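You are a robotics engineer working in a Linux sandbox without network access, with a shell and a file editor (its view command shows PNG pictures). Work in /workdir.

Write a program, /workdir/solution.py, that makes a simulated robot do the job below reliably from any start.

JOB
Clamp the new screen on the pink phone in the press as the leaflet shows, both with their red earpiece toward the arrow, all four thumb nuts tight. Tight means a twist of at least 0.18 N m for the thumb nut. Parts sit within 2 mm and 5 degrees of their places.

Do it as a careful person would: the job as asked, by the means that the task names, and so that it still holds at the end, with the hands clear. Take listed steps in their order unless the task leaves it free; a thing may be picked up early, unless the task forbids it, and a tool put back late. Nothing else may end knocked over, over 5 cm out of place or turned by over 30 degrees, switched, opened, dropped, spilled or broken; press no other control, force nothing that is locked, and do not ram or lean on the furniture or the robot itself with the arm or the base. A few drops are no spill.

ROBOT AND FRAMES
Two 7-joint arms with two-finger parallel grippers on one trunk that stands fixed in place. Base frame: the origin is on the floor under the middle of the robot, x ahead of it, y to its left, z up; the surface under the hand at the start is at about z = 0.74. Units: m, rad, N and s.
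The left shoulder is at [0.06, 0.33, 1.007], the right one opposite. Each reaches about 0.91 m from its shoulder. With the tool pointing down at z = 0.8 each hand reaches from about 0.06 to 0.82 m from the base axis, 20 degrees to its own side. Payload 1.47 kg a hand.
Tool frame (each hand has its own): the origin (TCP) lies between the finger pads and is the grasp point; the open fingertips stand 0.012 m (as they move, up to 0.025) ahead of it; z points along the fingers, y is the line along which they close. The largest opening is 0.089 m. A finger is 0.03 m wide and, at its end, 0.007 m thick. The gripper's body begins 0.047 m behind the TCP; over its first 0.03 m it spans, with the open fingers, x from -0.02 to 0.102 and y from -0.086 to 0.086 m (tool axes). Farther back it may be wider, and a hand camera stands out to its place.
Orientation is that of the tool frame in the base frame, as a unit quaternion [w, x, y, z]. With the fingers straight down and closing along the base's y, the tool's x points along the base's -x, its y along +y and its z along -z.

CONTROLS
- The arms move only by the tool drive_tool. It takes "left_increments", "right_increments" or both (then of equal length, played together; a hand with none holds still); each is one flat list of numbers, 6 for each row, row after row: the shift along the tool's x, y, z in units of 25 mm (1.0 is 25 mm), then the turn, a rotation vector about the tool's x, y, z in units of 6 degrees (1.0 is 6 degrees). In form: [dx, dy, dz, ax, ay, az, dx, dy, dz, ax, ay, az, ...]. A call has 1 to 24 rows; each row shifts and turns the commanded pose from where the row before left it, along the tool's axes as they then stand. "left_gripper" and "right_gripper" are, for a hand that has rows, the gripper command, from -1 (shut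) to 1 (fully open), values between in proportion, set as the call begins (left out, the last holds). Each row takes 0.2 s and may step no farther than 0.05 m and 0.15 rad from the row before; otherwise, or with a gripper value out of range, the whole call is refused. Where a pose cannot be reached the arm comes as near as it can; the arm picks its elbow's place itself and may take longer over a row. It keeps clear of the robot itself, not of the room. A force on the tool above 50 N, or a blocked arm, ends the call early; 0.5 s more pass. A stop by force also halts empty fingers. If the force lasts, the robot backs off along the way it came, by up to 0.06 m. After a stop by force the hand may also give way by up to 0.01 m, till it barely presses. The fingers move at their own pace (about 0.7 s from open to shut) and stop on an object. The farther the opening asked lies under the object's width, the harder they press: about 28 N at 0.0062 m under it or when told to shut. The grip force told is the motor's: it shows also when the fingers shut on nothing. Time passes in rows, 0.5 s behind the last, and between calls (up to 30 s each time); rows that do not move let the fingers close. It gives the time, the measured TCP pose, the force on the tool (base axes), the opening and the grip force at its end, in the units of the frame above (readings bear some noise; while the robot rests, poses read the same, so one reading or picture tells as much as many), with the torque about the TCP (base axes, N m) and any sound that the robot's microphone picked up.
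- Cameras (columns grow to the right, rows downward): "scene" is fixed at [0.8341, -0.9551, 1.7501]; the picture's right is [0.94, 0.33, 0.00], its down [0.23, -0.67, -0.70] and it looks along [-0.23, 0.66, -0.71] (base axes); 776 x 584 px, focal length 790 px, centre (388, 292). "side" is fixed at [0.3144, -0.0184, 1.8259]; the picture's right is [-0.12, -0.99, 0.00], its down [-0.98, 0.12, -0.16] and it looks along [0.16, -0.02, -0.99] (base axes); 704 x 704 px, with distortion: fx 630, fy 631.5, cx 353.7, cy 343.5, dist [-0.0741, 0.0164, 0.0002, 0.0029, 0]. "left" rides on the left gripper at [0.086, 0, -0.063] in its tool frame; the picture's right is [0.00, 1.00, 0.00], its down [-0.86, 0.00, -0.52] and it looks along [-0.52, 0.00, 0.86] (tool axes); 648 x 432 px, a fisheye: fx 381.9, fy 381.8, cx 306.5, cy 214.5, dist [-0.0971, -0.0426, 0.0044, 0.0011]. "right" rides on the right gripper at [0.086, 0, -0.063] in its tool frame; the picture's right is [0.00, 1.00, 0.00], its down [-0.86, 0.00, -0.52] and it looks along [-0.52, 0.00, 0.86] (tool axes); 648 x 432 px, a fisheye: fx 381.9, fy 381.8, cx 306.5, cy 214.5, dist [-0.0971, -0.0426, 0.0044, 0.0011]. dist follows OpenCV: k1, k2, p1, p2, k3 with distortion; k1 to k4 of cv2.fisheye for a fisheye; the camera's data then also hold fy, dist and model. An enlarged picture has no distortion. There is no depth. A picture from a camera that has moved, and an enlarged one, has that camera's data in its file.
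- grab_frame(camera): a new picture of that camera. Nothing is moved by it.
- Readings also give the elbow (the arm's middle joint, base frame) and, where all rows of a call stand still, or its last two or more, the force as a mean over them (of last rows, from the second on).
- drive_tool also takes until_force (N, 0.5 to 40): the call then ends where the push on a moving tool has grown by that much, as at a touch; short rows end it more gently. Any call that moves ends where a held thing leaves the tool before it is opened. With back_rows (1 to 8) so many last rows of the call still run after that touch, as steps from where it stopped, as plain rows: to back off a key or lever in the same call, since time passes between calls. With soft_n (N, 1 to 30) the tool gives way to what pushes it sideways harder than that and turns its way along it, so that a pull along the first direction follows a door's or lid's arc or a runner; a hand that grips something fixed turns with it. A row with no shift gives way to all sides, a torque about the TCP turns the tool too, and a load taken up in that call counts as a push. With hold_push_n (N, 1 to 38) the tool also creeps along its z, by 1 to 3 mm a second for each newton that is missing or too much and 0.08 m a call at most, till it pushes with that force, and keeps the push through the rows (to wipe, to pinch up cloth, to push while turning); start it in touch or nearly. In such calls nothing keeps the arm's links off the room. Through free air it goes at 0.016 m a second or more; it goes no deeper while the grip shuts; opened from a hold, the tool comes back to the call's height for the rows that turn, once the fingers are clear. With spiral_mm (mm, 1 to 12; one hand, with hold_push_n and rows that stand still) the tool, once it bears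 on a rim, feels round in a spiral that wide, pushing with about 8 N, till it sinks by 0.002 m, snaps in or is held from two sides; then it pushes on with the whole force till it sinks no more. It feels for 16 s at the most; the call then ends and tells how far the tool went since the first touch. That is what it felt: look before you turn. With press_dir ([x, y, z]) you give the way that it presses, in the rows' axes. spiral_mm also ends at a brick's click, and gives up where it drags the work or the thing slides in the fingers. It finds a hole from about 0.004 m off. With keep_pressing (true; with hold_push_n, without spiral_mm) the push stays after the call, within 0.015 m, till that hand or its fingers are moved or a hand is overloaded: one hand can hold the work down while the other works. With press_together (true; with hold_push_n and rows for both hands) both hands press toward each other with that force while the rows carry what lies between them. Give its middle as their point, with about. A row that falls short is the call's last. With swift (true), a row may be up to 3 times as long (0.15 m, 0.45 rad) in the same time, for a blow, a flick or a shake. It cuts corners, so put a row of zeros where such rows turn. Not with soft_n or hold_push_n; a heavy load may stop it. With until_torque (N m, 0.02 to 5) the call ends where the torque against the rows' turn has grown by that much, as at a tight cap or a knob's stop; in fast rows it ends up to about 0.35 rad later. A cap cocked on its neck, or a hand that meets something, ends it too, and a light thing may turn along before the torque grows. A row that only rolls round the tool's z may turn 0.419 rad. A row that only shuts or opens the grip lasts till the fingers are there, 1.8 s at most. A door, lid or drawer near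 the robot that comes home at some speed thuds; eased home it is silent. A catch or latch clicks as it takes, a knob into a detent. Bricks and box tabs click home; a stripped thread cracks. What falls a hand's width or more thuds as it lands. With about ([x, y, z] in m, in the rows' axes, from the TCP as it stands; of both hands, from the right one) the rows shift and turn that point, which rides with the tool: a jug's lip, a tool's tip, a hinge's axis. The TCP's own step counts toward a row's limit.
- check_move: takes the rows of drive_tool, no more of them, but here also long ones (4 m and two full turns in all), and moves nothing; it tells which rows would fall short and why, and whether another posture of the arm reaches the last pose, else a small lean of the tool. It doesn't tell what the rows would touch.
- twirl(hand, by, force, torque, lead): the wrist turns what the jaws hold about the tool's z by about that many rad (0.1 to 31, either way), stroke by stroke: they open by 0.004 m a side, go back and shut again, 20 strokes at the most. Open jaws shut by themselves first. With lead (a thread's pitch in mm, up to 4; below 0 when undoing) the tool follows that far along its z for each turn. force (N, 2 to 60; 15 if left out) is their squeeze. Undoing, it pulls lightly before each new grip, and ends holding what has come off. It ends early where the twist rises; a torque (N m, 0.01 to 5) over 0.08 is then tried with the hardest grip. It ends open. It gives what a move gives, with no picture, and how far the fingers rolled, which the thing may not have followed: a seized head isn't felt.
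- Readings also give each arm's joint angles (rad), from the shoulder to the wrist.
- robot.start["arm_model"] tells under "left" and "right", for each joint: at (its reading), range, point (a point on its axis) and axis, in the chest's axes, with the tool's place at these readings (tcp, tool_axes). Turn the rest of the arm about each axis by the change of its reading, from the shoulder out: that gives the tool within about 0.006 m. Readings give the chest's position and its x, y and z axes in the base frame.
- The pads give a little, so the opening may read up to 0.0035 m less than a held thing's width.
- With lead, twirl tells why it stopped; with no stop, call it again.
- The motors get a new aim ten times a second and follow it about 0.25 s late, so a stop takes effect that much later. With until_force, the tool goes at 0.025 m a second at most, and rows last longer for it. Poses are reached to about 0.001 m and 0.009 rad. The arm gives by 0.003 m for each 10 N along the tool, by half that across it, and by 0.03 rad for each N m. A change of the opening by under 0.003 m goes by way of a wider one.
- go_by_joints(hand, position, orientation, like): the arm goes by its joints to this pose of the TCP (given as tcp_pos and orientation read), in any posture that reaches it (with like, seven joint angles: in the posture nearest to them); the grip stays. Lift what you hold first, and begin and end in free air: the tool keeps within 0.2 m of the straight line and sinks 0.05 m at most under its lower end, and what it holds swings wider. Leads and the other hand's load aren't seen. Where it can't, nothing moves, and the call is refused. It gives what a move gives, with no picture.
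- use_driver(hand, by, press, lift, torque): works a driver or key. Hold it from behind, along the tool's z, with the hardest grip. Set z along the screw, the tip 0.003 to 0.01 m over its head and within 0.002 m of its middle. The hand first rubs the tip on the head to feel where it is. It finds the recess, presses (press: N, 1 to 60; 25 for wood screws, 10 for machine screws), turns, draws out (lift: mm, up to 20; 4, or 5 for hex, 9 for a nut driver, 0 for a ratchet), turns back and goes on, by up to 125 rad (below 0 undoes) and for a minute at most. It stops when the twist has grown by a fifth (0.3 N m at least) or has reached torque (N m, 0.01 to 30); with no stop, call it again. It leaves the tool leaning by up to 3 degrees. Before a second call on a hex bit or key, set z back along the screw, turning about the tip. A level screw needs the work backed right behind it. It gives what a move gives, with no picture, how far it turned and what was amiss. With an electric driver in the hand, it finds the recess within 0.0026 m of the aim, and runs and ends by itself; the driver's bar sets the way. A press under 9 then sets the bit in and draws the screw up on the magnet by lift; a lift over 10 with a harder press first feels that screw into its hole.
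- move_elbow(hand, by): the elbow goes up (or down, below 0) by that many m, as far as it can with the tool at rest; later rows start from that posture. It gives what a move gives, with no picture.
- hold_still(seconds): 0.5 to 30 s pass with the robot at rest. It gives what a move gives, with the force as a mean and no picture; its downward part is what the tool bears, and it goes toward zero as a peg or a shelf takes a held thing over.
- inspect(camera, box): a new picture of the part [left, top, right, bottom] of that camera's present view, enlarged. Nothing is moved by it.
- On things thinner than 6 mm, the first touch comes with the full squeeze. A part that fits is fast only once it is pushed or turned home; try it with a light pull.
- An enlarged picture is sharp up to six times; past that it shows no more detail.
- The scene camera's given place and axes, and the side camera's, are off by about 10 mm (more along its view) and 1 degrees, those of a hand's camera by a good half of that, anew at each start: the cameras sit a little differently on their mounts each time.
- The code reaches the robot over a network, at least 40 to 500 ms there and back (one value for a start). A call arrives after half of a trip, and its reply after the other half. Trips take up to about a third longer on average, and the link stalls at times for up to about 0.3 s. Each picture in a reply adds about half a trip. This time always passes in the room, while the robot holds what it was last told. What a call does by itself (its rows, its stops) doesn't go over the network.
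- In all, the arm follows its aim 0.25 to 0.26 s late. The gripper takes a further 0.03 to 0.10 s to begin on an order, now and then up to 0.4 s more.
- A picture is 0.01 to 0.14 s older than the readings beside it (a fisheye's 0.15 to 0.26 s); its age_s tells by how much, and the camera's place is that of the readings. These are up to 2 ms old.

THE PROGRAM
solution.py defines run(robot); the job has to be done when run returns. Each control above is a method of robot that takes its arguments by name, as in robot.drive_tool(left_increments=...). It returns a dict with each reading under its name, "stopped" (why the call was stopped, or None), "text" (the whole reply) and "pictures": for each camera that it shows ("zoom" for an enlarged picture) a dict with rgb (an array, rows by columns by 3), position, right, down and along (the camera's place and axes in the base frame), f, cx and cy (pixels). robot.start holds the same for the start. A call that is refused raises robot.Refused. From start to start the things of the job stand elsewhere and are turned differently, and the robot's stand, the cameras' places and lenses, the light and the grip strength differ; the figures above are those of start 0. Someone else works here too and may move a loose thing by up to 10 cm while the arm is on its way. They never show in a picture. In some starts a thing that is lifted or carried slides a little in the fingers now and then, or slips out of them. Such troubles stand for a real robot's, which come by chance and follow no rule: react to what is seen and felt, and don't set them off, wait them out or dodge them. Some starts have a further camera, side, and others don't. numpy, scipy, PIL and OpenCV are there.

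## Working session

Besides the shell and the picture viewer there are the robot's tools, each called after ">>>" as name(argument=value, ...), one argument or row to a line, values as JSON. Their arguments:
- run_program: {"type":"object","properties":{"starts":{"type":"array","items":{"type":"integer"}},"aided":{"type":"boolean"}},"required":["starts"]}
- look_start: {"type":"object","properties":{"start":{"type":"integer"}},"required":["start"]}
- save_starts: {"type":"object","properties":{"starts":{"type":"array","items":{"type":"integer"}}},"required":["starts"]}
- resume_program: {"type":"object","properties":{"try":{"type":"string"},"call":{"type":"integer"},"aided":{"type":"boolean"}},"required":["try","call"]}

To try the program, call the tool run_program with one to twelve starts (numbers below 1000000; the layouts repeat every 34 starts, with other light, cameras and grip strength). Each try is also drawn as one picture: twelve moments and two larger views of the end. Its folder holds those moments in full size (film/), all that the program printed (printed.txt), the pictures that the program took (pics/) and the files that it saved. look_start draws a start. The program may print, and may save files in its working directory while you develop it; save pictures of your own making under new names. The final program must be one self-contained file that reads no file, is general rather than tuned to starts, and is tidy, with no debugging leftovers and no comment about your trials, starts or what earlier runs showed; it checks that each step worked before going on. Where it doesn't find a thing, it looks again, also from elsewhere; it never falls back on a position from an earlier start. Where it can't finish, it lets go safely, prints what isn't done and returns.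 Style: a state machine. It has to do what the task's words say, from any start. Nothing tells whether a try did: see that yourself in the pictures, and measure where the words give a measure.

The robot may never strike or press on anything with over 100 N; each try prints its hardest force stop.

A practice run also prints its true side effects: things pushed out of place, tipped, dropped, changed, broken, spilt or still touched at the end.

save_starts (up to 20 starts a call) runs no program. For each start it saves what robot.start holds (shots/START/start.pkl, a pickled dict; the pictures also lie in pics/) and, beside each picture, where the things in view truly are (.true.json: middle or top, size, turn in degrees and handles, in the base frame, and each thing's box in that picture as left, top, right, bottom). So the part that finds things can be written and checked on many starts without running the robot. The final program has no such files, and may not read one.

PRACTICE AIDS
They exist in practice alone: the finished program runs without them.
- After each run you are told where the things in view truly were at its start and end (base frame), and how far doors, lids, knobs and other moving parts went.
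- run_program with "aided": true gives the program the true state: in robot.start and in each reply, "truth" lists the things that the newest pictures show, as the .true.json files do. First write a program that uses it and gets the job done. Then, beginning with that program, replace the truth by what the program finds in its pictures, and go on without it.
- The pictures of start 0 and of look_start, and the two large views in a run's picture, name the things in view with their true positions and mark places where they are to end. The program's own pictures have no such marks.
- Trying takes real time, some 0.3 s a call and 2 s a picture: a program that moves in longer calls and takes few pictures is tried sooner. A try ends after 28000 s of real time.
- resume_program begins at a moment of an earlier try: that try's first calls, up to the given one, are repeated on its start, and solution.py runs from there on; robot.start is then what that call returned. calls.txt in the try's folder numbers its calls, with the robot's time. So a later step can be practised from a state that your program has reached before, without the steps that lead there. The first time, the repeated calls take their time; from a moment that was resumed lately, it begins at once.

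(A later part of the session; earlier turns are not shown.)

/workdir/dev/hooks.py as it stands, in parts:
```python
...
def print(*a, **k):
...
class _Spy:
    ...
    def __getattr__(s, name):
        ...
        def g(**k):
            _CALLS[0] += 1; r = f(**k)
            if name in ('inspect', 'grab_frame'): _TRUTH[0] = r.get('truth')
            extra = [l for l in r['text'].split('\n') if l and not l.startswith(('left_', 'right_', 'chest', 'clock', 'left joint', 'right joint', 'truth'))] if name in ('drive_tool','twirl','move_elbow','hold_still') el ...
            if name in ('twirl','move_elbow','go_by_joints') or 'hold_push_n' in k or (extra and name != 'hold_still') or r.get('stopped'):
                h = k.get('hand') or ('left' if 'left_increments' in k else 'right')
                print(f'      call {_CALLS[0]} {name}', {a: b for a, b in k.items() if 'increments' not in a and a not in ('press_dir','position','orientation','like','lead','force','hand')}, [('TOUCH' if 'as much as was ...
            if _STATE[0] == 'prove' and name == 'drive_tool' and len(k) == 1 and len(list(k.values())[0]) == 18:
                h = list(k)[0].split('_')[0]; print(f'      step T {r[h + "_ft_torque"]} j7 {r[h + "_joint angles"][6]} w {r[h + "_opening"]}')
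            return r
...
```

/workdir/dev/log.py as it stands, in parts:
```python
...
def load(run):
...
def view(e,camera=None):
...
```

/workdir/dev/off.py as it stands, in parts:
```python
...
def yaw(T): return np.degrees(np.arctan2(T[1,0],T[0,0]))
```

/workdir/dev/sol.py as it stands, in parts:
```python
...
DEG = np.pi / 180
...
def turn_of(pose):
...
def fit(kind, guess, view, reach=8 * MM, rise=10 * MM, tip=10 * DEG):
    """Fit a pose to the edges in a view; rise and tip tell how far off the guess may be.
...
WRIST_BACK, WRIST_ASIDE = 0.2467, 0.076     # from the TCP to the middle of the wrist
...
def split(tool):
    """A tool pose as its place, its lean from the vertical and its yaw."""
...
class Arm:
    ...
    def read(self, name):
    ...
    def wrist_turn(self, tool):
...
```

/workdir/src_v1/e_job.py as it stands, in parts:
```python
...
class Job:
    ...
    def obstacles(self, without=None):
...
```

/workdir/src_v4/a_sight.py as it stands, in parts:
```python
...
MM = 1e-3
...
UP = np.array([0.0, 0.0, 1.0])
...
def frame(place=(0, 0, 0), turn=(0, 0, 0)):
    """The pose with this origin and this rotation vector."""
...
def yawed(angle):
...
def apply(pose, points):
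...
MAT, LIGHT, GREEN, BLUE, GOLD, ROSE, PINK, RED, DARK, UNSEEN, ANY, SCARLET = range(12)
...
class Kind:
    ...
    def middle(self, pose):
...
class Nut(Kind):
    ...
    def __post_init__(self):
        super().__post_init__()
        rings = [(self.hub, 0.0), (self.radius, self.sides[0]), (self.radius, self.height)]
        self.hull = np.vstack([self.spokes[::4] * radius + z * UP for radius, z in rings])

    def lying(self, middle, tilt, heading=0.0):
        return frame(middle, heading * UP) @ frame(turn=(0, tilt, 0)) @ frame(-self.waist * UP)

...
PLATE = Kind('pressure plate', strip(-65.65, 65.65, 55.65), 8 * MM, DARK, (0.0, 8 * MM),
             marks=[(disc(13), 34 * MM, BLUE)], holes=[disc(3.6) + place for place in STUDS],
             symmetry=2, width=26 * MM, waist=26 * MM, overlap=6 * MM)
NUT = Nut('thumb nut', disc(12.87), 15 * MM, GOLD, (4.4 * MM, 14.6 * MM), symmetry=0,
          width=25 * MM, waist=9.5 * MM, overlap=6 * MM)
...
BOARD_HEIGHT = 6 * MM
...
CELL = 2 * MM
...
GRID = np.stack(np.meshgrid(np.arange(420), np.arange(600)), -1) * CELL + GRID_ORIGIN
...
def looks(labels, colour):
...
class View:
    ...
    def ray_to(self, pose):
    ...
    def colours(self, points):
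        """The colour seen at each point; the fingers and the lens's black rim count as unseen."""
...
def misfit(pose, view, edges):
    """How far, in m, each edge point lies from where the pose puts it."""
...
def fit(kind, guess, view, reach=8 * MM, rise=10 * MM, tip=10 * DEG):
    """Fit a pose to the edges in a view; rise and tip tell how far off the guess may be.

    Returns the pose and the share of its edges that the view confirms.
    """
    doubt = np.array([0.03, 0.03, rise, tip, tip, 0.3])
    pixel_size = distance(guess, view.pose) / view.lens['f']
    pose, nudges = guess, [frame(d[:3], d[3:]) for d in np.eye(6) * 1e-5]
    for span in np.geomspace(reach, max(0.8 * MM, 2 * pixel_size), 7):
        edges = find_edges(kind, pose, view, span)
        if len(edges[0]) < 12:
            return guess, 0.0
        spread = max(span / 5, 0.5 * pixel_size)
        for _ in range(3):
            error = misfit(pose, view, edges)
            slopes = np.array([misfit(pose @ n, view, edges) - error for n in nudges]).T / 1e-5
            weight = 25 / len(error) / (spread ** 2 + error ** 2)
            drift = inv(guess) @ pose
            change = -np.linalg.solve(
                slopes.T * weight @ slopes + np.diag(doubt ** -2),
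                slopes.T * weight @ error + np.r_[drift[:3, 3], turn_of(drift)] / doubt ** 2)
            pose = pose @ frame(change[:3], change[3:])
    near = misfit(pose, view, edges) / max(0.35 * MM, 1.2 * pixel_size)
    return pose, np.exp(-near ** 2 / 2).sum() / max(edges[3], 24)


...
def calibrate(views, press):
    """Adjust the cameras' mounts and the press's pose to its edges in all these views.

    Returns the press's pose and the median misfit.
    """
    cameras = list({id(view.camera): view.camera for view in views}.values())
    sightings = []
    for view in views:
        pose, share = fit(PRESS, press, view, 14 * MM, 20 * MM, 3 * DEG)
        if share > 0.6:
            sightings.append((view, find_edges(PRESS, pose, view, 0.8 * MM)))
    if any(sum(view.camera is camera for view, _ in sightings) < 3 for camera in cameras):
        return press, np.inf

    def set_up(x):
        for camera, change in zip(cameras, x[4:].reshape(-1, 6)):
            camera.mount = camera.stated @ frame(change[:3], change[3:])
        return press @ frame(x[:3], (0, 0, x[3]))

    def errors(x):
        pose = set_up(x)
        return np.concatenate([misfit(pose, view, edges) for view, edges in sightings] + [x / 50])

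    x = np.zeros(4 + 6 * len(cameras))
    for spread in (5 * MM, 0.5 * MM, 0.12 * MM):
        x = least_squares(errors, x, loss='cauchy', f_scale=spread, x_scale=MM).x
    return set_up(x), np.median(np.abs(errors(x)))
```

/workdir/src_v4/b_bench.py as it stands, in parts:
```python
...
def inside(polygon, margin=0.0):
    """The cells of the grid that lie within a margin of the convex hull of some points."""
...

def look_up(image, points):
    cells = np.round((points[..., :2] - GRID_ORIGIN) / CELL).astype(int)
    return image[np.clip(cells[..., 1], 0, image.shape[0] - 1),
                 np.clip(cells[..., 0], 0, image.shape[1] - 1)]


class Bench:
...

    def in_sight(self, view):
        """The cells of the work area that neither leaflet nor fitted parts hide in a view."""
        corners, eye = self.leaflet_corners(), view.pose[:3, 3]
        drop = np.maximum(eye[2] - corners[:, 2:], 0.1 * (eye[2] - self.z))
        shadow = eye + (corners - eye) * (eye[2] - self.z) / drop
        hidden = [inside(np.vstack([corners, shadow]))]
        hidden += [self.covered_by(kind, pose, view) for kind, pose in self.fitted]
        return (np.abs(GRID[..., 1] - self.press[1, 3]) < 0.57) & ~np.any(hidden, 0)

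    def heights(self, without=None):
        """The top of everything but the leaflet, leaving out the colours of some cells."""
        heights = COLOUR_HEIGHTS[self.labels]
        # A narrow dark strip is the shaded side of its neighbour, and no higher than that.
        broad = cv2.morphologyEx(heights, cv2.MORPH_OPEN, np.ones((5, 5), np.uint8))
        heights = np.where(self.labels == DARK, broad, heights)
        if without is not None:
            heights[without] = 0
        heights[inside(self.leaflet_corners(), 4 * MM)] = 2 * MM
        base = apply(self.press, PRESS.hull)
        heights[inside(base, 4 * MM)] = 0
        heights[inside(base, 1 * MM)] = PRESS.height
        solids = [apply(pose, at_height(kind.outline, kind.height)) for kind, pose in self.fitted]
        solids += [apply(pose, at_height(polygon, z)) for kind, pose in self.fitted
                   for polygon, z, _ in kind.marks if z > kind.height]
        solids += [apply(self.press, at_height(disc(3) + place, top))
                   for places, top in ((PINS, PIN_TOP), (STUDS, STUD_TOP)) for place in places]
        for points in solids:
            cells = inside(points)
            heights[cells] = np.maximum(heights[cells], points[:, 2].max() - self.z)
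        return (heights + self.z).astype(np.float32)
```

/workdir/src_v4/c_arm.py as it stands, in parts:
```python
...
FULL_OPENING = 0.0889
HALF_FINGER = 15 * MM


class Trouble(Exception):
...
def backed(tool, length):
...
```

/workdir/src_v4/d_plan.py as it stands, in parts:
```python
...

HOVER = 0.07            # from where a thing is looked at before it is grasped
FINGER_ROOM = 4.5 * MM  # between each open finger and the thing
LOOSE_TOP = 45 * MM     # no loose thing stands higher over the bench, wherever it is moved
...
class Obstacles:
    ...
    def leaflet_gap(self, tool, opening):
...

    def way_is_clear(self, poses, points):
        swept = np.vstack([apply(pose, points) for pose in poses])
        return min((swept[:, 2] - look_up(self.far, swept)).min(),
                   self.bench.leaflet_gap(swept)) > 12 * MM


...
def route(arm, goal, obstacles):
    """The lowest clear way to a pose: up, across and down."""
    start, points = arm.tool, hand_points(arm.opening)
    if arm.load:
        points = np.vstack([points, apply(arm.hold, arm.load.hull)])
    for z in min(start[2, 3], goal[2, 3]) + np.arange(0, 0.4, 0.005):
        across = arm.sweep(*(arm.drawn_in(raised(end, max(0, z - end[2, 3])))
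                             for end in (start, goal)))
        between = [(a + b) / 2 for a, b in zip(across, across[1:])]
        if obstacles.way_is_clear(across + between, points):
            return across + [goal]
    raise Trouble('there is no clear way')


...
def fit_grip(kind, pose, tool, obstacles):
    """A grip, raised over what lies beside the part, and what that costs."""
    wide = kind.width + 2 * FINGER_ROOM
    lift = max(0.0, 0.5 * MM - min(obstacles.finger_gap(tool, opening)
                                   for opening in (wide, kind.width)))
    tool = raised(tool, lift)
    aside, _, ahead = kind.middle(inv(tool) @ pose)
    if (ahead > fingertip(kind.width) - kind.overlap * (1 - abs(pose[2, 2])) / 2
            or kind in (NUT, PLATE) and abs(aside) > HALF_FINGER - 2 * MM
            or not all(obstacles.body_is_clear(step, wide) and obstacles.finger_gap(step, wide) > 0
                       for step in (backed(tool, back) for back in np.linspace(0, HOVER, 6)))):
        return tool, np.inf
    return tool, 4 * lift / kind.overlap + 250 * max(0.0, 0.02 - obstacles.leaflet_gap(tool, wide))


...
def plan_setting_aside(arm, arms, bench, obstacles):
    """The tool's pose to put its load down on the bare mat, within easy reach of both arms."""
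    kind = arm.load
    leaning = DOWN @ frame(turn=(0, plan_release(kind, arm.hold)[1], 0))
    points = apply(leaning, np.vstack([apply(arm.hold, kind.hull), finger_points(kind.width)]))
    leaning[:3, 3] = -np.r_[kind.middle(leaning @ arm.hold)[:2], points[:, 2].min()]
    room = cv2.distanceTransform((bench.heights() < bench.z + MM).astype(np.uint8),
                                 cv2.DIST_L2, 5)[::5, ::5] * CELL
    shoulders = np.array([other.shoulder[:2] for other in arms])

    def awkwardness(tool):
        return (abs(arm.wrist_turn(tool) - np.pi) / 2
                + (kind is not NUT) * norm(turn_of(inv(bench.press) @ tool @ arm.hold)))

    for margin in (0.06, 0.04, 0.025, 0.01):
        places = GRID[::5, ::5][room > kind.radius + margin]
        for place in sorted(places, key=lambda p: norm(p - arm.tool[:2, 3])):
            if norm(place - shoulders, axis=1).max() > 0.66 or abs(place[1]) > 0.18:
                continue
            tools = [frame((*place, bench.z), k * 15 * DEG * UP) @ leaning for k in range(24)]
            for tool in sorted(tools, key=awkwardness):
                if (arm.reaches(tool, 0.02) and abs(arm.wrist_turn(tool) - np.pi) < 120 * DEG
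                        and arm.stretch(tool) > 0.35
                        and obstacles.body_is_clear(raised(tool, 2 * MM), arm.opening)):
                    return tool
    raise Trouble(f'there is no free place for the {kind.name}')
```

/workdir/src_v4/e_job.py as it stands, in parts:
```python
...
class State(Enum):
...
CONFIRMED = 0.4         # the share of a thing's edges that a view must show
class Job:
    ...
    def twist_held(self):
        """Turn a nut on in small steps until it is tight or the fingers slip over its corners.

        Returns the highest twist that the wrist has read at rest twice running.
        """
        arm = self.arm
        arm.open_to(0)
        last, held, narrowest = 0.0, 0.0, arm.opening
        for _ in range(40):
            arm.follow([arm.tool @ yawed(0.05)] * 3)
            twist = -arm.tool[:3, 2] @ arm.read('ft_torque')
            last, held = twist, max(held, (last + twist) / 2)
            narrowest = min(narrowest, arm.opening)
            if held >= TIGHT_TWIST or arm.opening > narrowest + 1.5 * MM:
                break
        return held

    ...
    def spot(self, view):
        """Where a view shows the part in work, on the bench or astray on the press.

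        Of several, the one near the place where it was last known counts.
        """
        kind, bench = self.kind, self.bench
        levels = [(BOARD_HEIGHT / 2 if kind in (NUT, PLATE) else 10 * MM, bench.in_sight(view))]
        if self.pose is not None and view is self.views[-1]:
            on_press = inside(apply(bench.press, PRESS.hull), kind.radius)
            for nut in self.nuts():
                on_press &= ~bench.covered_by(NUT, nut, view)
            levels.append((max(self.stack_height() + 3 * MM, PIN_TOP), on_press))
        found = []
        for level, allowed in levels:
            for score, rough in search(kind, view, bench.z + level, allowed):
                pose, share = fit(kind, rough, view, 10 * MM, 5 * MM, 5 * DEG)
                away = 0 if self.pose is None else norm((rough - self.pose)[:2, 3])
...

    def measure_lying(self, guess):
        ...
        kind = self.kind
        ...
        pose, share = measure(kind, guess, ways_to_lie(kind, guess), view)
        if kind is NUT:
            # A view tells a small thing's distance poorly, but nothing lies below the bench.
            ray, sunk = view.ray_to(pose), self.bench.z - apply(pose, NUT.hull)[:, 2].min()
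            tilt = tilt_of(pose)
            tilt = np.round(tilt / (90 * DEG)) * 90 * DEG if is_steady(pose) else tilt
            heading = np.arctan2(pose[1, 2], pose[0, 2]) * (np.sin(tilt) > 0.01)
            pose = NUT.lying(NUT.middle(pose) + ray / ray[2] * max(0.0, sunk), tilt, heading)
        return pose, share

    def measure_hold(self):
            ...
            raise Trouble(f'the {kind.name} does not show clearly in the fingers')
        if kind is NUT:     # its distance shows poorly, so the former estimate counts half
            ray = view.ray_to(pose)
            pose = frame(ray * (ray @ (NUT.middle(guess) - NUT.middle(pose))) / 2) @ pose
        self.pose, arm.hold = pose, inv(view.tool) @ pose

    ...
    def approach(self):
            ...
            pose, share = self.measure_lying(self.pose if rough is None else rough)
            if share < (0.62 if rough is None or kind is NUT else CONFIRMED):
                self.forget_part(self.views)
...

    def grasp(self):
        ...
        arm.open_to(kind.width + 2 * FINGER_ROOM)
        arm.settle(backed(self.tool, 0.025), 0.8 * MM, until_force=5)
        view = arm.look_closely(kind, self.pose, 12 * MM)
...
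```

```bash
cd /workdir; python3 - <<'EOF'
import re
def sub(f,a,b):
    s=open(f).read(); assert s.count(a)==1,(f,a,s.count(a)); open(f,'w').write(s.replace(a,b))
sub('src/a_sight.py',"""for radius, z in rings])

    def lying""","""for radius, z in rings])
        self.core = 0.7 * self.hull + 0.3 * self.waist * UP

    def lying""")
sub('src/a_sight.py',"""    near = misfit(pose, view, edges) /""","""    if kind is NUT and looks(view.colours(apply(pose, NUT.core)), GOLD).mean() < 0.5:
        return guess, 0.0
    near = misfit(pose, view, edges) /""")
sub('src/b_bench.py',"""    def in_sight(self, view):""","""    def mat(self):
        \"\"\"The cells within the outline of the bench's mat, as far as that has been seen.\"\"\"
        return inside(GRID[opened((self.labels == MAT).astype(np.uint8), 0.03) > 0])

    def in_sight(self, view):""")
sub('src/b_bench.py',"""def look_up(""","""def opened(image, width):
    \"\"\"An image without its peaks and ridges that are narrower than a width.\"\"\"
    return cv2.morphologyEx(image, cv2.MORPH_OPEN, np.ones((round(width / CELL),) * 2, np.uint8))


def look_up(""")
sub('src/b_bench.py',"""        broad = cv2.morphologyEx(heights, cv2.MORPH_OPEN, np.ones((5, 5), np.uint8))
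        heights = np.where(self.labels == DARK, broad, heights)""","""        heights = np.where(self.labels == DARK, opened(heights, 0.01), heights)""")
sub('src/e_job.py',"""        levels = [(BOARD_HEIGHT / 2 if kind in (NUT, PLATE) else 10 * MM, bench.in_sight(view))]
""","""        on_bench = bench.in_sight(view) & bench.mat()
        levels = [(BOARD_HEIGHT / 2 if kind in (NUT, PLATE) else 10 * MM, on_bench)]
""")
sub('src/e_job.py',"""        if kind is NUT:     # its distance shows poorly, so the former estimate counts half
            ray = view.ray_to(pose)
            pose = frame(ray * (ray @ (NUT.middle(guess) - NUT.middle(pose))) / 2) @ pose
""","""        if kind is NUT:
            # Its distance shows poorly, so the former estimate counts unless it has slid aside.
            ray, back = view.ray_to(pose), NUT.middle(guess) - NUT.middle(pose)
            trust = 1 / (1 + ((norm(np.cross(back, ray)) + MM) / (3 * MM)) ** 2)
            pose = frame(ray * (ray @ back) * trust) @ pose
""")
sub('src/e_job.py',"""[arm.tool @ yawed(0.05)] * 3)""","""[arm.tool @ yawed(0.05)])""")
sub('dev/hooks.py',"len(list(k.values())[0]) == 18","len(list(k.values())[0]) == 6 and abs(list(k.values())[0][5] - 0.4775) < 0.01")
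EOF
./build.sh none; sed -n 140,212p runs/019_start40/trace.txt | cut -c1-230
```

```text
GRASP: the thumb nut has left the fingers
[c264 600s/405s] RECOVER thumb nut left
[c268 604s/409s] FIND thumb nut left
   found [ 514.   -116.    743.19] y0.0 t0.0
[c268 605s/409s] APPROACH thumb nut left
   measure #69 [ 518.76 -120.68  754.18] y167.4 t179.6 share 0.87 13s err [-0.18  0.29 -0.32] truth y162.0 t180 
   measure #71 [ 519.85 -121.43  753.71] y173.5 t179.7 share 0.92 10s err [ 0.85 -0.4  -0.79] truth y162.0 t180 
   grasp left [ 507.73 -116.89  766.22] y-20.0 t120.0 lean 60 hold [-11.71   0.    20.65] lean -120 stretch 0.422
[c278 674s/435s] GRASP thumb nut left
   settle 2 calls [-0.6  -0.41 -0.1 ] [ 5.14 -0.2   3.89] 
   settle 4 calls [ 0.76  0.1  -0.12] [-4.55  2.11  0.97] 
   tool [458.8 -98.1 804.4] y-20.3 t120.2 w 0.0258 j [1.874, 0.979, -0.843, 2.311, 0.501, -0.539, 0.651]
[c289 704s/464s] CARRY thumb nut left
   measure #73 [ 469.73 -102.63  790.18] y178.6 t178.8 share 0.84 5s err [ 0.74 -0.79 -2.32] truth y162.0 t180 hold [-14.51   0.42  22.06] lean -121
[c291 713s/465s] SET_ASIDE thumb nut left
      call 293 drive_tool {'until_force': 4} ['TOUCH'] [0.4553, -0.094, 0.7689] F [-0.3, -0.5, 0.7] T [0.01, 0.02, -0.02] w 0.0258
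   lower gap 0.0 [447.61 -86.56 755.34] y-162.4 t100.7 tool [455.3 -94.  768.9] y-44.7 t160.1 j [1.096, 0.958, -0.447, 1.229, 0.36, 1.389, -0.152]
[c295 731s/482s] APPROACH thumb nut left
   measure #75 [436.2  -84.78 694.96] y46.0 t88.9 share 0.71 8s err [ -0.23  -2.8  -56.9 ] truth y-135.0 t90 
   measure #77 [447.95 -92.34 752.72] y43.9 t90.6 share 0.89 8s err [ 0.61 -0.07  0.64] truth y-135.0 t90 
   measure #79 [447.23 -92.24 751.51] y-140.6 t89.3 share 0.86 23s err [-0.09  0.04 -0.41] truth y-135.0 t90 
   grasp left [431.38 -76.37 770.45] y-44.8 t120.0 lean 60 hold [-9.   -0.   19.08] lean -30 stretch 0.348
[c314 827s/539s] GRASP thumb nut left
   settle 2 calls [-0.79 -0.14  0.32] [ 3.97 -4.53 -3.75] 
   settle 3 calls [ 0.2  -0.37 -0.56] [-3.04 -1.28  2.5 ] 
   tool [395.4 -39.7 808.4] y-44.5 t119.9 w 0.024 j [2.965, -1.286, -1.981, 2.58, 0.297, -1.382, -1.15]
[c324 850s/567s] CARRY thumb nut left
   measure #81 [413.17 -59.03 778.32] y21.2 t91.8 share 0.67 8s err [  1.81  -3.79 -11.91] truth y-134.0 t90 hold [-17.71   1.2   29.51] lean -32
[c326 861s/568s] SEAT thumb nut left
      call 327 drive_tool {} ['left hand out of reach, approached as far as the arm can: row 13 (row 13: joint 1 at its end (1 is at the shoulder); short by 0.007 m and 0.035 rad)'] [0.5616, 0.0195, 0.8379] F [0.5, 0.8, -0.3] T [-
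SEAT: the left arm cannot follow its way
[c327 871s/575s] RECOVER thumb nut left
[c328 872s/576s] CARRY thumb nut left
   measure #82 [574.78  20.44 812.53] y78.0 t45.0 share 0.95 1s err [ 0.37 -0.5  -0.16] truth y-120.0 t46 hold [-8.87  0.21 19.32] lean -28
[c330 875s/577s] SEAT thumb nut left
      call 331 drive_tool {} ['left hand out of reach, approached as far as the arm can: row 2 (row 2: joint 1, 7 at its end (1 is at the shoulder); short by 0.014 m and 0.087 rad)'] [0.5636, 0.0201, 0.838] F [0.5, 0.5, 0.3] T [0.
SEAT: the left arm cannot follow its way
[c331 878s/579s] RECOVER thumb nut left
[c332 879s/580s] CARRY thumb nut left
   measure #83 [575.85  22.45 812.73] y80.1 t44.5 share 0.98 1s err [-0.52 -0.51  0.08] truth y-121.0 t46 hold [-8.87  0.19 19.32] lean -28
[c334 883s/581s] SEAT thumb nut left
      call 335 drive_tool {} ['left hand out of reach, approached as far as the arm can: row 2 (row 2: joint 1, 7 at its end (1 is at the shoulder); short by 0.012 m and 0.07 rad)'] [0.5664, 0.0224, 0.8379] F [0.0, -0.1, -0.8] T [
SEAT: the left arm cannot follow its way
[c335 886s/583s] RECOVER thumb nut left
[c336 887s/584s] CARRY thumb nut left
   measure #84 [578.35  24.55 812.48] y79.9 t43.9 share 0.99 1s err [ 0.05 -0.44 -0.12] truth y-121.0 t45 hold [-8.96  0.24 19.41] lean -28
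[c338 891s/585s] SEAT thumb nut left
      call 339 drive_tool {} ['left hand out of reach, approached as far as the arm can: row 2 (row 2: joint 1, 7 at its end (1 is at the shoulder); short by 0.014 m and 0.087 rad)'] [0.5662, 0.0246, 0.8377] F [0.0, -0.1, -0.9] T 
SEAT: the left arm cannot follow its way
[c339 893s/587s] RECOVER thumb nut left
RECOVER: it found no way there; nothing moved
[c342 901s/592s] RECOVER thumb nut left
[c343 902s/593s] CARRY thumb nut left
   measure #85 [558.68 518.17 917.28] y178.2 t32.7 share 0.85 1s err [0.63 0.2  0.59] truth y-27.0 t34 hold [-8.89  0.12 19.47] lean -32
[c345 905s/594s] SEAT thumb nut left
      call 346 drive_tool {} ['left hand out of reach, approached as far as the arm can: row 4 (row 4: joint 6, 7 at its end (1 is at the shoulder); short by 0.01 m and 0.052 rad)'] [0.5783, 0.4695, 0.9341] F [-0.4, 0.3, -0.4] T [
SEAT: the left arm cannot follow its way
[c346 908s/597s] RECOVER thumb nut left
[c347 910s/598s] CARRY thumb nut left
   measure #86 [567.47 473.1  896.24] y158.7 t37.4 share 0.87 8s err [-8.02  1.83 -9.8 ] truth y-42.0 t35 hold [-17.91   1.35  29.79] lean -36
[c349 921s/599s] SET_ASIDE thumb nut left
      call 351 drive_tool {'until_force': 4} ['TOUCH'] [0.4884, 0.1648, 0.7689] F [0.4, -0.4, -0.2] T [0.02, -0.02, -0.01] w 0.024
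   lower gap 0.0 [470.45 168.64 740.84] y160.8 t16.2 tool [488.4 164.8 768.9] y-15.1 t160.3 j [3.033, -1.365, -1.983, 1.141, 2.155, -1.569, -2.498]
      call 353 drive_tool {} ['left hand out of reach, approached as far as the arm can: row 3 (row 3: joint 1, 6 at its end (1 is at the shoulder); short by 0.009 m and 0.0 rad)'] [0.4994, 0.1629, 0.8026] F [-0.1, 0.6, 1.2] T [0.
SET_ASIDE: the left arm cannot follow its way
[c353 937s/612s] RECOVER thumb nut left
      call 355 drive_tool {} ['left hand out of reach, approached as far as the arm can: row 1 (row 1: joint 1, 6 at its end (1 is at the shoulder); short by 0.009 m and 0.0 rad)'] [0.5001, 0.1634, 0.8099] F [0.1, 0.2, 0.5] T [0.0
      call 357 go_by_joints {} [] [0.5584, 0.5189, 0.9471] F [-0.6, 0.2, 0.3] T [-0.01, 0.01, -0.01] w 0.0344
[c359 947s/623s] FIND thumb nut left
   found [482.   180.   743.19] y0.0 t0.0
[c359 947s/623s] APPROACH thumb nut left
   measure #89 [476.38 167.23 739.59] y9.0 t0.7 share 0.97 1s err [-0.65 -0.68  0.09] truth y-38.0 t0 
   grasp right [475.91 166.86 768.84] y50.0 t177.0 lean 3 hold [ 0.    0.   19.08] lean 3 stretch 0.559
```

```bash
cd /workdir; python3 - <<'EOF'
def sub(f,a,b):
    s=open(f).read(); assert s.count(a)==1,(f,a,s.count(a)); open(f,'w').write(s.replace(a,b))
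sub('src/d_plan.py',"""    shoulders = np.array([other.shoulder[:2] for other in arms])

    def awkwardness(tool):
        return (abs(arm.wrist_turn(tool) - np.pi) / 2
                + (kind is not NUT) * norm(turn_of(inv(bench.press) @ tool @ arm.hold)))
""","""    shoulders = np.array([other.shoulder for other in arms])

    def awkwardness(tool):
        part = tool @ arm.hold
        side = part[:3, 2] + UP / 2     # from where it will be taken again
        stretch = norm(part[:3, 3] + WRIST_BACK * side / norm(side) - shoulders, axis=1).min()
        return (abs(arm.wrist_turn(tool) - np.pi) / 2 + 10 * abs(stretch - 0.5)
                + (kind is not NUT) * norm(turn_of(inv(bench.press) @ part)))
""")
sub('src/d_plan.py',"norm(place - shoulders, axis=1).max() > 0.66","norm(place - shoulders[:, :2], axis=1).max() > 0.66")
sub('src/e_job.py',"""        if arm.load:
            return State.CARRY
        if len""","""        if arm.load:
            return State.CARRY if self.setbacks % 4 else State.SET_ASIDE
        if len""")
EOF
./build.sh none; head -12 runs/019_start39/trace.txt | cut -c1-330; grep -B14 -A8 "did not close" runs/019_start39/trace.txt | cut -c1-200;  grep -B6 -A8 "no grasp fits" runs/019_start35/trace.txt | cut -c1-200; grep -B6 -A8 "been moved" runs/019_start37/trace.txt | cut -c1-200
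```

```text
[c0 0s/0s] SURVEY  left
[c4 18s/3s] CALIBRATE  left
CALIBRATE: the views of the press do not agree
[c62 141s/107s] RECOVER  left
[c64 143s/111s] SURVEY  left
[c68 161s/113s] CALIBRATE  left
   press [580.29 144.78 739.74] y90.1 t0.0 leaflet [762.   208.   739.74] y-4.0 t0.0 [(array([-6.24,  0.69, 12.36]), array([4.6 , 3.27, 4.69])), (array([-2.6 , -3.52,  9.57]), array([10.18,  4.18, -7.18]))]
[c124 267s/209s] NEXT_PART  left
[c124 267s/209s] FIND green silicone pad left
   found [474.24 394.73 751.01] y73.7 t0.8
[c124 267s/209s] APPROACH green silicone pad left
   measure #45 [476.84 391.7  753.61] y74.8 t0.2 share 0.90 1s err [ 0.84 -0.3   1.11] truth y-105.0 t0 
   tool [622.1  92.5 874.2] y-23.1 t179.7 w 0.0336 j [0.658, 0.995, -0.031, 0.803, 0.028, 1.337, 1.038]
[c420 1334s/952s] CHECK thumb nut right
   measure #103 [623.95  92.46 784.6 ] y94.4 t0.3 share 0.88 1s err [-0.01 -0.54  0.1 ] truth y-123.0 t0 
the thumb nut is in place
   miss [-0.42  0.46 -5.14] y4.3 t0.3
[c422 1339s/954s] NEXT_PART thumb nut right
[c422 1339s/954s] FIND thumb nut right
   found [ 562.   -292.    742.74] y0.0 t0.0
[c422 1339s/954s] APPROACH thumb nut right
   measure #105 [ 552.73 -292.45  739.13] y10.7 t0.9 share 0.92 1s err [-0.16 -0.41 -0.37] truth y67.0 t0 
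   grasp right [ 553.3  -292.39  768.45] y-0.0 t180.0 lean 0 hold [ 0.    0.   19.08] lean 0 stretch 0.419
[c427 1351s/962s] GRASP thumb nut right
   settle 1 calls [ 0.81 -0.11 -0.34] [ 2. -2.  2.] 
   settle 2 calls [ 0.11 -0.31  0.75] [2. 6. 2.] 
GRASP: the fingers did not close on the thumb nut
[c434 1362s/975s] RECOVER thumb nut right
[c438 1365s/979s] FIND thumb nut right
   found [ 596.   -340.    742.74] y0.0 t0.0
[c438 1366s/979s] APPROACH thumb nut right
   measure #109 [ 595.31 -342.03  740.6 ] y15.8 t2.4 share 0.91 0s err [ 0.63 -0.02  1.09] truth y67.0 t0 
   grasp right [ 595.72 -342.01  769.17] y-0.0 t180.0 lean 0 hold [ 0.    0.   19.08] lean 0 stretch 0.460
[c443 1375s/985s] GRASP thumb nut right
   settle 1 calls [-0.68  0.11  0.83] [ 4. -2.  0.] 
   miss [ 0.11  0.2  -5.73] y-30.2 t1.0
[c416 1329s/974s] NEXT_PART thumb nut left
[c416 1329s/974s] FIND thumb nut left
   found [500.    68.   742.92] y0.0 t0.0
[c416 1329s/974s] APPROACH thumb nut left
   measure #90 [499.89  78.19 738.71] y28.8 t3.7 share 0.62 5s err [-0.63  0.09 -0.81] truth y136.0 t0 
APPROACH: the thumb nut lies where no grasp fits
[c421 1347s/985s] RECOVER thumb nut left
[c425 1355s/994s] FIND thumb nut left
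   found [504.    78.   742.92] y0.0 t0.0
[c425 1355s/994s] APPROACH thumb nut left
   measure #93 [499.89  77.82 738.56] y3.4 t3.5 share 0.62 6s err [-0.68 -0.03 -0.96] truth y136.0 t0 
   grasp left [491.53  76.22 768.46] y10.0 t177.0 lean 3 hold [ 9.   -0.   19.08] lean 3 stretch 0.415
[c430 1369s/1000s] GRASP thumb nut left
   settle 2 calls [-0.14  0.08 -0.73] [ 0.83 -1.79 -4.24] 
   found [ 482.   -154.    743.07] y0.0 t0.0
[c306 877s/609s] APPROACH thumb nut right
   measure #76 [ 474.57 -151.22  739.71] y25.7 t0.9 share 0.92 1s err [-0.31  0.76  0.21] truth y-23.0 t0 
   grasp left [ 474.91 -151.45  768.78] y-50.0 t180.0 lean 0 hold [-0.    0.   19.08] lean 0 stretch 0.560
[c313 898s/627s] GRASP thumb nut left
   settle 2 calls [-0.3   0.91 -0.07] [ 3.62 -1.69  1.71] 
GRASP: the thumb nut has been moved
[c318 906s/635s] RECOVER thumb nut left
[c322 911s/639s] FIND thumb nut left
   found [500.   -62.   743.07] y0.0 t0.0
[c322 912s/639s] APPROACH thumb nut left
   measure #80 [497.63 -55.05 739.76] y-3.5 t2.4 share 0.92 1s err [-1.06  0.04  0.25] truth y-23.0 t0 
   grasp right [498.29 -54.8  768.98] y30.0 t180.0 lean 0 hold [ 0.    0.   19.08] lean 0 stretch 0.442
[c330 931s/656s] GRASP thumb nut right
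   settle 3 calls [-0.42  0.1  -0.28] [ 0.52 -1.93  2.24] 
```

```bash
cd /workdir/dev; python3 log.py 019_start35 2 600 89 90 92 93; cp ../v/a.png ../v/b.png; python3 - <<'EOF'
from log import *
L=load('019_start39')
for e in L[:26]:
    print(e['n'],e['state'],e['hand'],e['pic'].get('model'),None if e['press'] is None else (e['press'][:3,3]*1000,round(yaw(e['press']),1)))
EOF
python3 log.py 019_start39 5 360 2 4 6 8 10 12 14 16 18 20
```

```text
0 survey left fisheye None
1 survey right fisheye None
2 calibrate right None (array([589.49, 131.38, 740.  ]), np.float64(89.1))
3 calibrate right fisheye (array([589.49, 131.38, 740.  ]), np.float64(89.1))
4 calibrate right None (array([589.49, 131.38, 740.  ]), np.float64(89.1))
5 calibrate right fisheye (array([589.49, 131.38, 740.  ]), np.float64(89.1))
6 calibrate right None (array([589.49, 131.38, 740.  ]), np.float64(89.1))
7 calibrate right fisheye (array([589.49, 131.38, 740.  ]), np.float64(89.1))
8 calibrate right None (array([589.49, 131.38, 740.  ]), np.float64(89.1))
9 calibrate right fisheye (array([589.49, 131.38, 740.  ]), np.float64(89.1))
10 calibrate right None (array([589.49, 131.38, 740.  ]), np.float64(89.1))
11 calibrate right fisheye (array([589.49, 131.38, 740.  ]), np.float64(89.1))
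12 calibrate left None (array([589.49, 131.38, 740.  ]), np.float64(89.1))
13 calibrate left fisheye (array([589.49, 131.38, 740.  ]), np.float64(89.1))
14 calibrate left None (array([589.49, 131.38, 740.  ]), np.float64(89.1))
15 calibrate left fisheye (array([589.49, 131.38, 740.  ]), np.float64(89.1))
16 calibrate left None (array([589.49, 131.38, 740.  ]), np.float64(89.1))
17 calibrate left fisheye (array([589.49, 131.38, 740.  ]), np.float64(89.1))
18 calibrate left None (array([589.49, 131.38, 740.  ]), np.float64(89.1))
19 calibrate left fisheye (array([589.49, 131.38, 740.  ]), np.float64(89.1))
20 calibrate left None (array([589.49, 131.38, 740.  ]), np.float64(89.1))
21 calibrate left fisheye (array([589.49, 131.38, 740.  ]), np.float64(89.1))
22 survey left fisheye (array([589.49, 131.38, 740.  ]), np.float64(89.1))
23 survey right fisheye (array([589.49, 131.38, 740.  ]), np.float64(89.1))
24 calibrate right None (array([582.18, 150.16, 740.  ]), np.float64(90.3))
25 calibrate right fisheye (array([582.18, 150.16, 740.  ]), np.float64(90.3))
```

View /workdir/v/b.png

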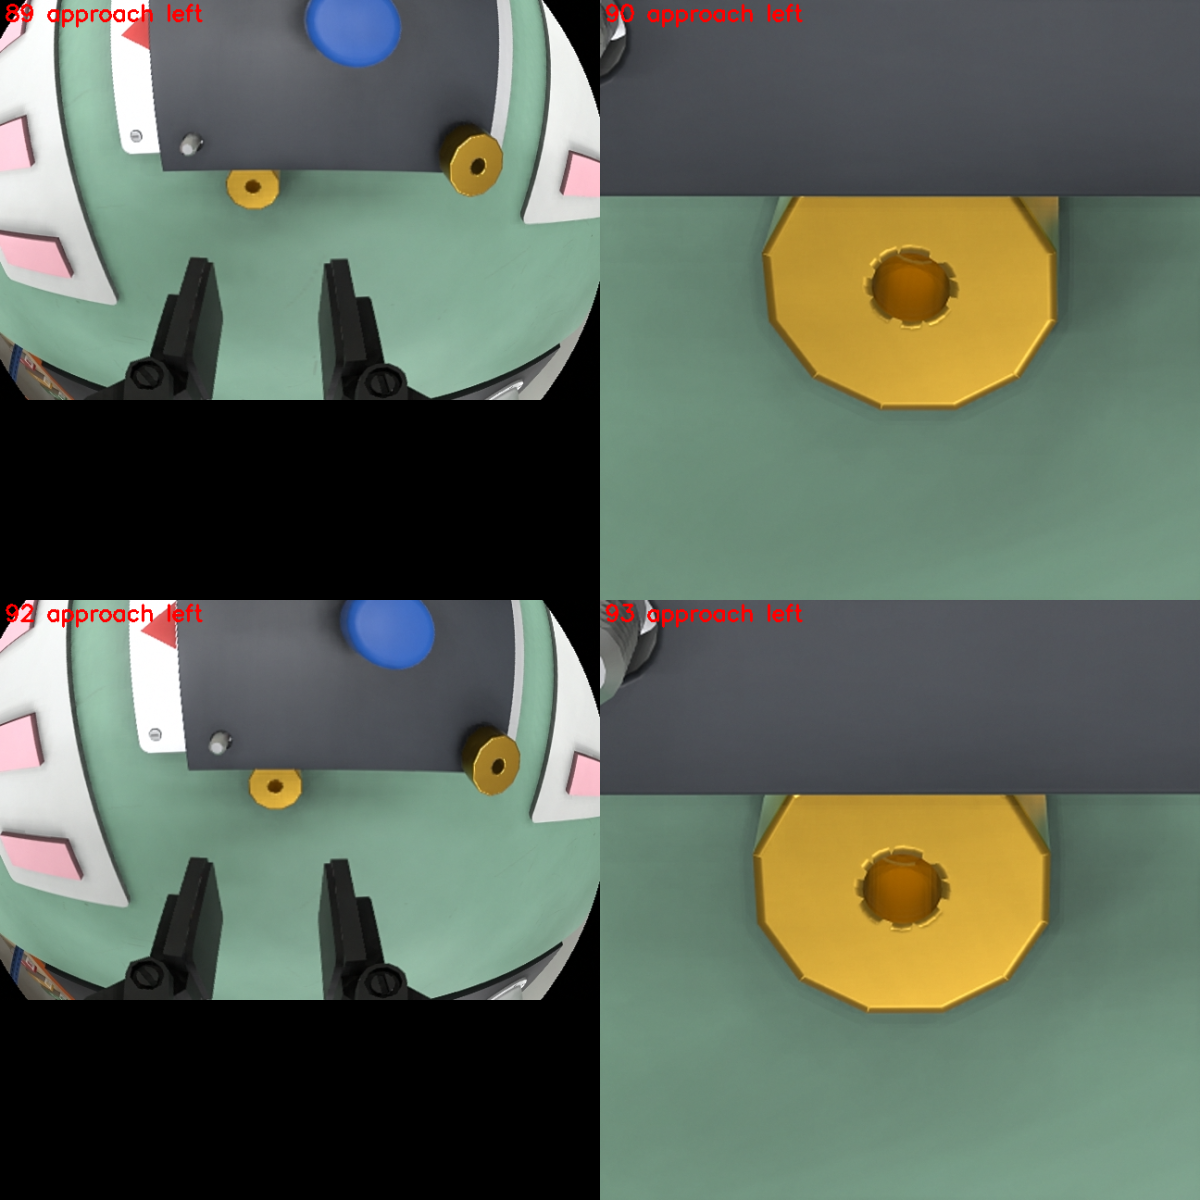

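View /workdir/v/a.png

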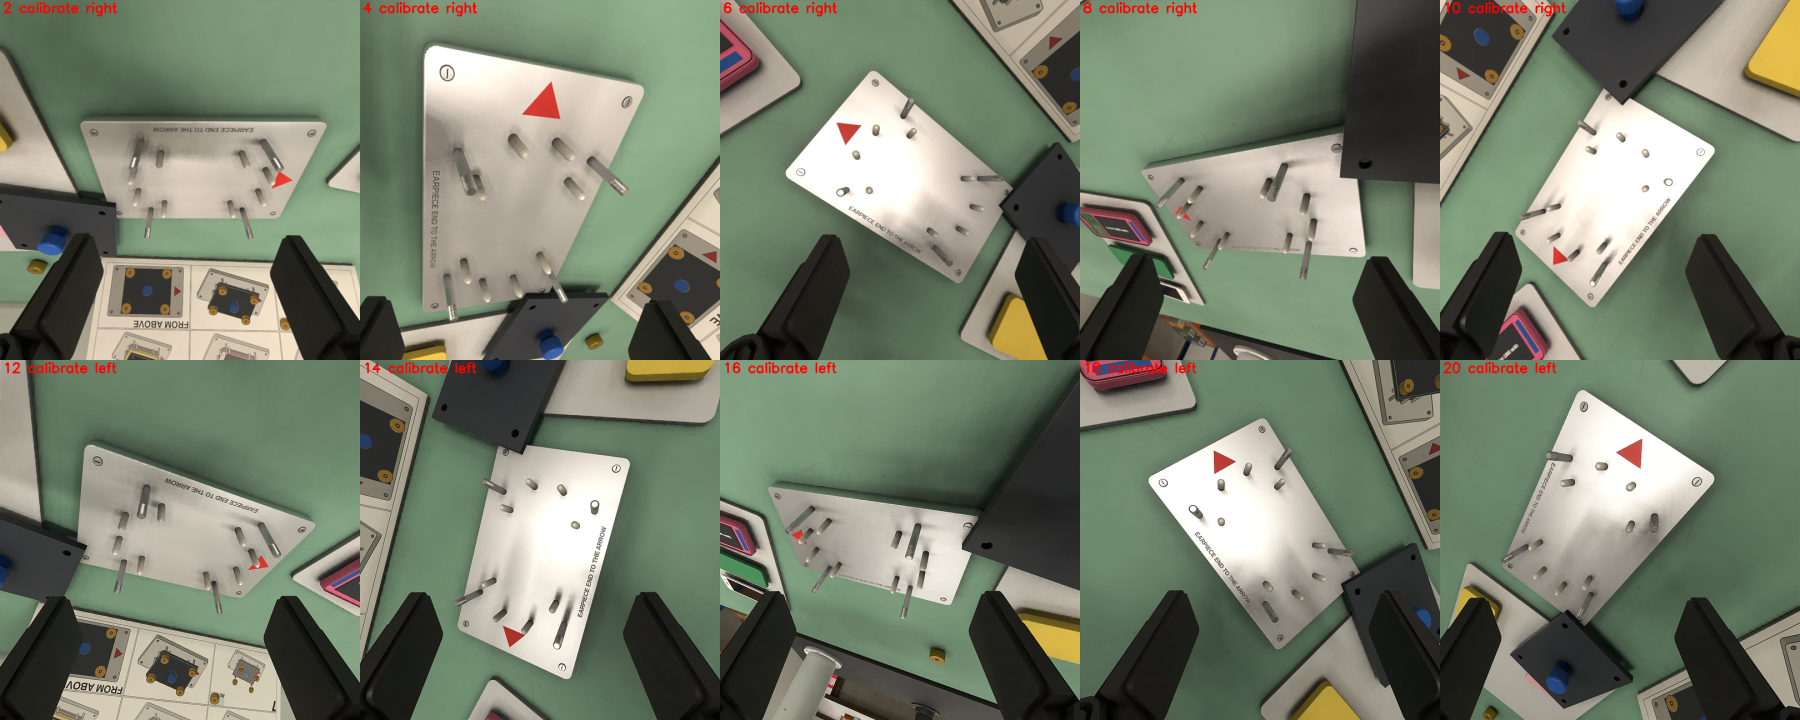

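```bash
cd /workdir/dev; cat > t_cal.py <<'EOF'
import os; os.environ['OMP_NUM_THREADS']=os.environ['OPENBLAS_NUM_THREADS']='1'
from log import *
from multiprocessing import Pool
cv2.setNumThreads(1)
MM=1e-3;DEG=np.pi/180
def one(run):
    L=[]
    with open(f'/workdir/runs/{run}/views.pkl','rb') as f:
        for _ in range(22): L.append(pickle.load(f))
    V=[view(e) for e in L if e['state']=='calibrate' and e['pic'].get('model')!='fisheye']; press=L[2]['press']
    out=run
    for reach in (14,22,32):
        out+=f' | '+' '.join(f'{S.fit(S.PRESS,press,v,reach*MM,20*MM,3*DEG)[1]*100:2.0f}' for v in V)
    return out
with Pool(2) as p:
    for r in p.map(one,[f.split('/')[-1] for f in sorted(glob.glob('/workdir/runs/01[89]_start*'))]): print(r)
EOF
time python3 t_cal.py
```

```text
018_start0 | 97 92 97 88 97 95 97 98 93 97 | 97 92 97 88 97 95 97 98 93 97 | 97 92 98 88 97 95 97 98 93 97
018_start10 | 96 96 97 80 96 95 97 97 93 97 | 96 96 97 80 95 95 97 97 93 97 | 96 96 97 80 95 95 97 97 93 97
018_start13 | 97 80 92 79 89 89 90 90 86 87 | 97 80 92 79 89 89 90 90 86 87 | 97 80 92 79 89 89 90 90 86 87
018_start14 | 96 96 95 96 94 97 99 95 95 98 | 96 97 95 97 94 96 99 95 96 98 | 96 97 95 97 94 96 99 95 95 98
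018_start15 | 96 84 95 89 95 97 95 95 91 96 | 96 84 95 89 95 97 95 95 91 96 | 96 84 95 89 95 97 95 95 91 96
018_start2 | 97 92 95 89 96 95 97 96 95 97 | 97 92 95 89 96 95 97 96 95 97 | 97 92 95 89 96 95 97 96 95 97
018_start38 | 97 95 97 92 98 95 97 98 93 98 | 97 95 97 93 98 95 97 98 93 98 | 97 95 97 92 98 95 97 98 93 98
018_start45 | 97 94 98 91 98 94 97 98 95 97 | 97 95 98 91 98 94 97 98 95 97 | 97 94 98 91 98 94 97 98 95 97
018_start46 | 97 91 97 92 98 96 98 95 96 98 | 97 91 96 92 98 95 98 95 96 97 | 97 91 96 92 98 96 98 95 96 98
018_start50 | 91 71 94 98 93 93 95 87 85 94 | 91 71 94 98 94 93 95 87 85 94 | 91 71 94 98 95 93 95 87 85 93
018_start7 | 94 98 99 97 85 94 99 94 92 97 | 94 98 99 97 83 94 99 94 92 97 | 94 98 99 97 83 94 99 94 92 97
018_start9 | 97 95 98 89 28 92 98 98 94 28 | 96 95 98 89 97 92 98 98 94 97 | 96 95 98 89 97 92 98 98 94 97
019_start10 | 96 96 97 83 95 92 97 97 93 97 | 96 96 97 83 95 92 97 97 93 97 | 96 96 97 83 95 92 97 98 93 97
019_start35 | 97 94 98 90 98 95 96 97 96 98 | 97 94 98 90 98 95 96 97 96 98 | 97 94 98 89 98 95 96 97 96 98
019_start37 | 98 96 95 99 95 96 96 97 95 97 | 98 96 95 99 95 96 96 97 95 98 | 98 96 94 99 95 96 96 97 95 98
019_start38 | 97 96 97 91 98 95 97 99 92 99 | 97 96 97 92 98 95 97 99 92 99 | 97 96 97 92 98 95 97 99 92 99
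019_start39 | 54 88 97 89 38 54 53 50 41 94 | 54 88 96 89 94 91 53 85 98 94 | 93 88 96 89 94 91 95 86 97 94
019_start40 | 50 96 95 87 75 78 50 94 92 26 | 65 96 95 87 75 78 50 94 93 94 | 49 96 95 87 75 78 88 94 92 94
019_start41 | 84 96 95 93 82 95 30 23 92 97 | 85 97 95 93 82 95 100 94 92 97 | 85 96 95 93 82 95 100 94 92 98
019_start42 | 92 87 91 88 91 95 90 94 90 96 | 92 87 91 88 91 95 90 94 90 96 | 92 87 91 88 92 95 90 94 90 96
019_start45 | 97 94 97 91 98 95 97 95 95 97 | 97 94 97 91 98 95 97 95 95 97 | 97 94 97 91 98 95 97 95 95 97
019_start48 | 96 91 98 97 95 96 97 98 95 97 | 96 91 98 97 95 96 98 98 95 97 | 98 91 98 97 95 96 98 98 95 97
019_start72 | 95 95 97 92 98 95 95 92 91 95 | 95 95 97 92 98 95 95 92 91 95 | 95 95 97 90 98 95 95 92 91 95
019_start9 | 96 93 98 87 28 93 98 98 94 29 | 96 92 98 88 97 93 98 98 94 97 | 96 92 98 88 97 93 98 98 94 97
real	0m24.093s
user	0m42.237s
sys	0m3.555s
```

```bash
cd /workdir; python3 - <<'EOF'
def sub(f,a,b):
    s=open(f).read(); assert s.count(a)==1,(f,a,s.count(a)); open(f,'w').write(s.replace(a,b))
sub('src/a_sight.py',"view, 14 * MM, 20 * MM, 3 * DEG)","view, 32 * MM, 20 * MM, 3 * DEG)")
sub('src/a_sight.py',"GOLD).mean() < 0.5:","GOLD).mean() < 0.3:")
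sub('src/e_job.py',"(0.62 if rough is None or kind is NUT else CONFIRMED)","(0.62 if rough is None else CONFIRMED)")
sub('src/c_arm.py',"HALF_FINGER = 15 * MM\n","HALF_FINGER = 15 * MM\nEYE = np.array([0.086, 0.0, -0.063])        # the camera in the tool's frame\n")
sub('src/d_plan.py',"""    def way_is_clear(""","""    def block_view(self, tool, place):
        points = np.linspace(place + 8 * MM * UP, apply(tool, EYE), 30)
        return (points[:, 2] < look_up(self.wide, points)).any()

    def way_is_clear(""")
sub('src/d_plan.py',"""    return tool, 4 * lift / kind.overlap + 250 * max(0.0, 0.02 - obstacles.leaflet_gap(tool, wide))
""","""    return tool, (4 * lift / kind.overlap + 250 * max(0.0, 0.02 - obstacles.leaflet_gap(tool, wide))
                  + 3 * obstacles.block_view(backed(tool, LAST_LOOK), kind.middle(pose)))
""")
sub('src/d_plan.py',"""HOVER = 0.07            # from where a thing is looked at before it is grasped
""","""HOVER = 0.07            # from where a thing is measured before it is grasped
LAST_LOOK = 0.025       # and from where it is looked at once more
""")
sub('src/e_job.py',"backed(self.tool, 0.025)","backed(self.tool, LAST_LOOK)")
EOF
./build.sh none; cd dev; python3 t_why.py 019_start35 90 c; cat t_zone.py
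```

```text
[496.09  69.52 747.92] 55.34493027870643 0.4908131671423677 leaflet [752.    86.   739.92] -1.9999999845072665
Counter({'reach': 248}) 1378
-1.6 yaw 39 slant 33 lift 6.3/4.7 leaflet 204 finger 0.5 body 26 cost 4.9
-1.6 yaw -141 slant 33 lift 6.3/4.7 leaflet 193 finger 0.5 body 26 cost 4.9
-1.7 yaw 36 slant 36 lift 6.4/4.7 leaflet 204 finger 1.1 body 24 cost 4.5
-1.7 yaw -144 slant 36 lift 6.4/4.7 leaflet 174 finger 1.1 body 24 cost 4.5
-2.0 yaw 32 slant 39 lift 6.7/4.7 leaflet 207 finger 0.5 body 20 cost 5.1
-2.0 yaw -148 slant 39 lift 6.7/4.7 leaflet 196 finger 0.5 body 20 cost 5.1
-2.7 yaw 28 slant 41 lift 7.4/4.7 leaflet 208 finger 0.5 body 19 cost 4.6
-2.7 yaw -152 slant 41 lift 7.4/4.7 leaflet 177 finger 0.5 body 19 cost 4.6
-3.1 yaw 42 slant 32 lift 7.8/4.7 leaflet 205 finger 1.4 body 28 cost 5.5
-3.1 yaw -138 slant 32 lift 7.8/4.7 leaflet 205 finger 1.4 body 28 cost 5.5
-3.3 yaw -156 slant 44 lift 8.0/4.7 leaflet 159 finger 0.5 body 18 cost 4.1
-3.6 yaw -159 slant 48 lift 8.3/4.7 leaflet 146 finger 0.5 body 14 cost 3.8
-3.8 yaw -160 slant 46 lift 8.5/4.7 leaflet 175 finger 0.5 body 14 cost 4.7
-4.1 yaw 35 slant 40 lift 8.8/4.7 leaflet 209 finger 0.5 body 20 cost 5.7
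from rig import *
J,L=job_at('018_start38',68); B=J.bench; kind=J.kind=S.NUT
B.labels[:]=S.MAT; ob=S.Obstacles(B); print('leaflet',B.leaflet[:2,3],'side y',B.leaflet[1,3]-.21,B.leaflet[1,3]+.21)
def show(x,y):
    pose=S.frame((x,y,B.z)); t0=time.time()
    a,t=S.plan_grasp(J.arms,kind,pose,J.seats(),ob,[],0)
    return '      -     ' if a is None else f'{a.hand[0]} s{np.degrees(S.slant(t)):2.0f} g{min(99,1000*min(ob.leaflet_gap(S.backed(t,b),.034) for b in np.linspace(0,.07,6))):2.0f}   '
for y in (-0.138,-0.148,-0.158,-0.175,-0.2):
    print(f'{y:.3f}',' '.join(show(x,y) for x in (0.79,0.83,0.876,0.92,0.96)),flush=True)
for x in (0.75,0.735):
    print(f'x {x}',' '.join(show(x,y) for y in (-0.05,0.0,0.1,0.2)),flush=True)
```

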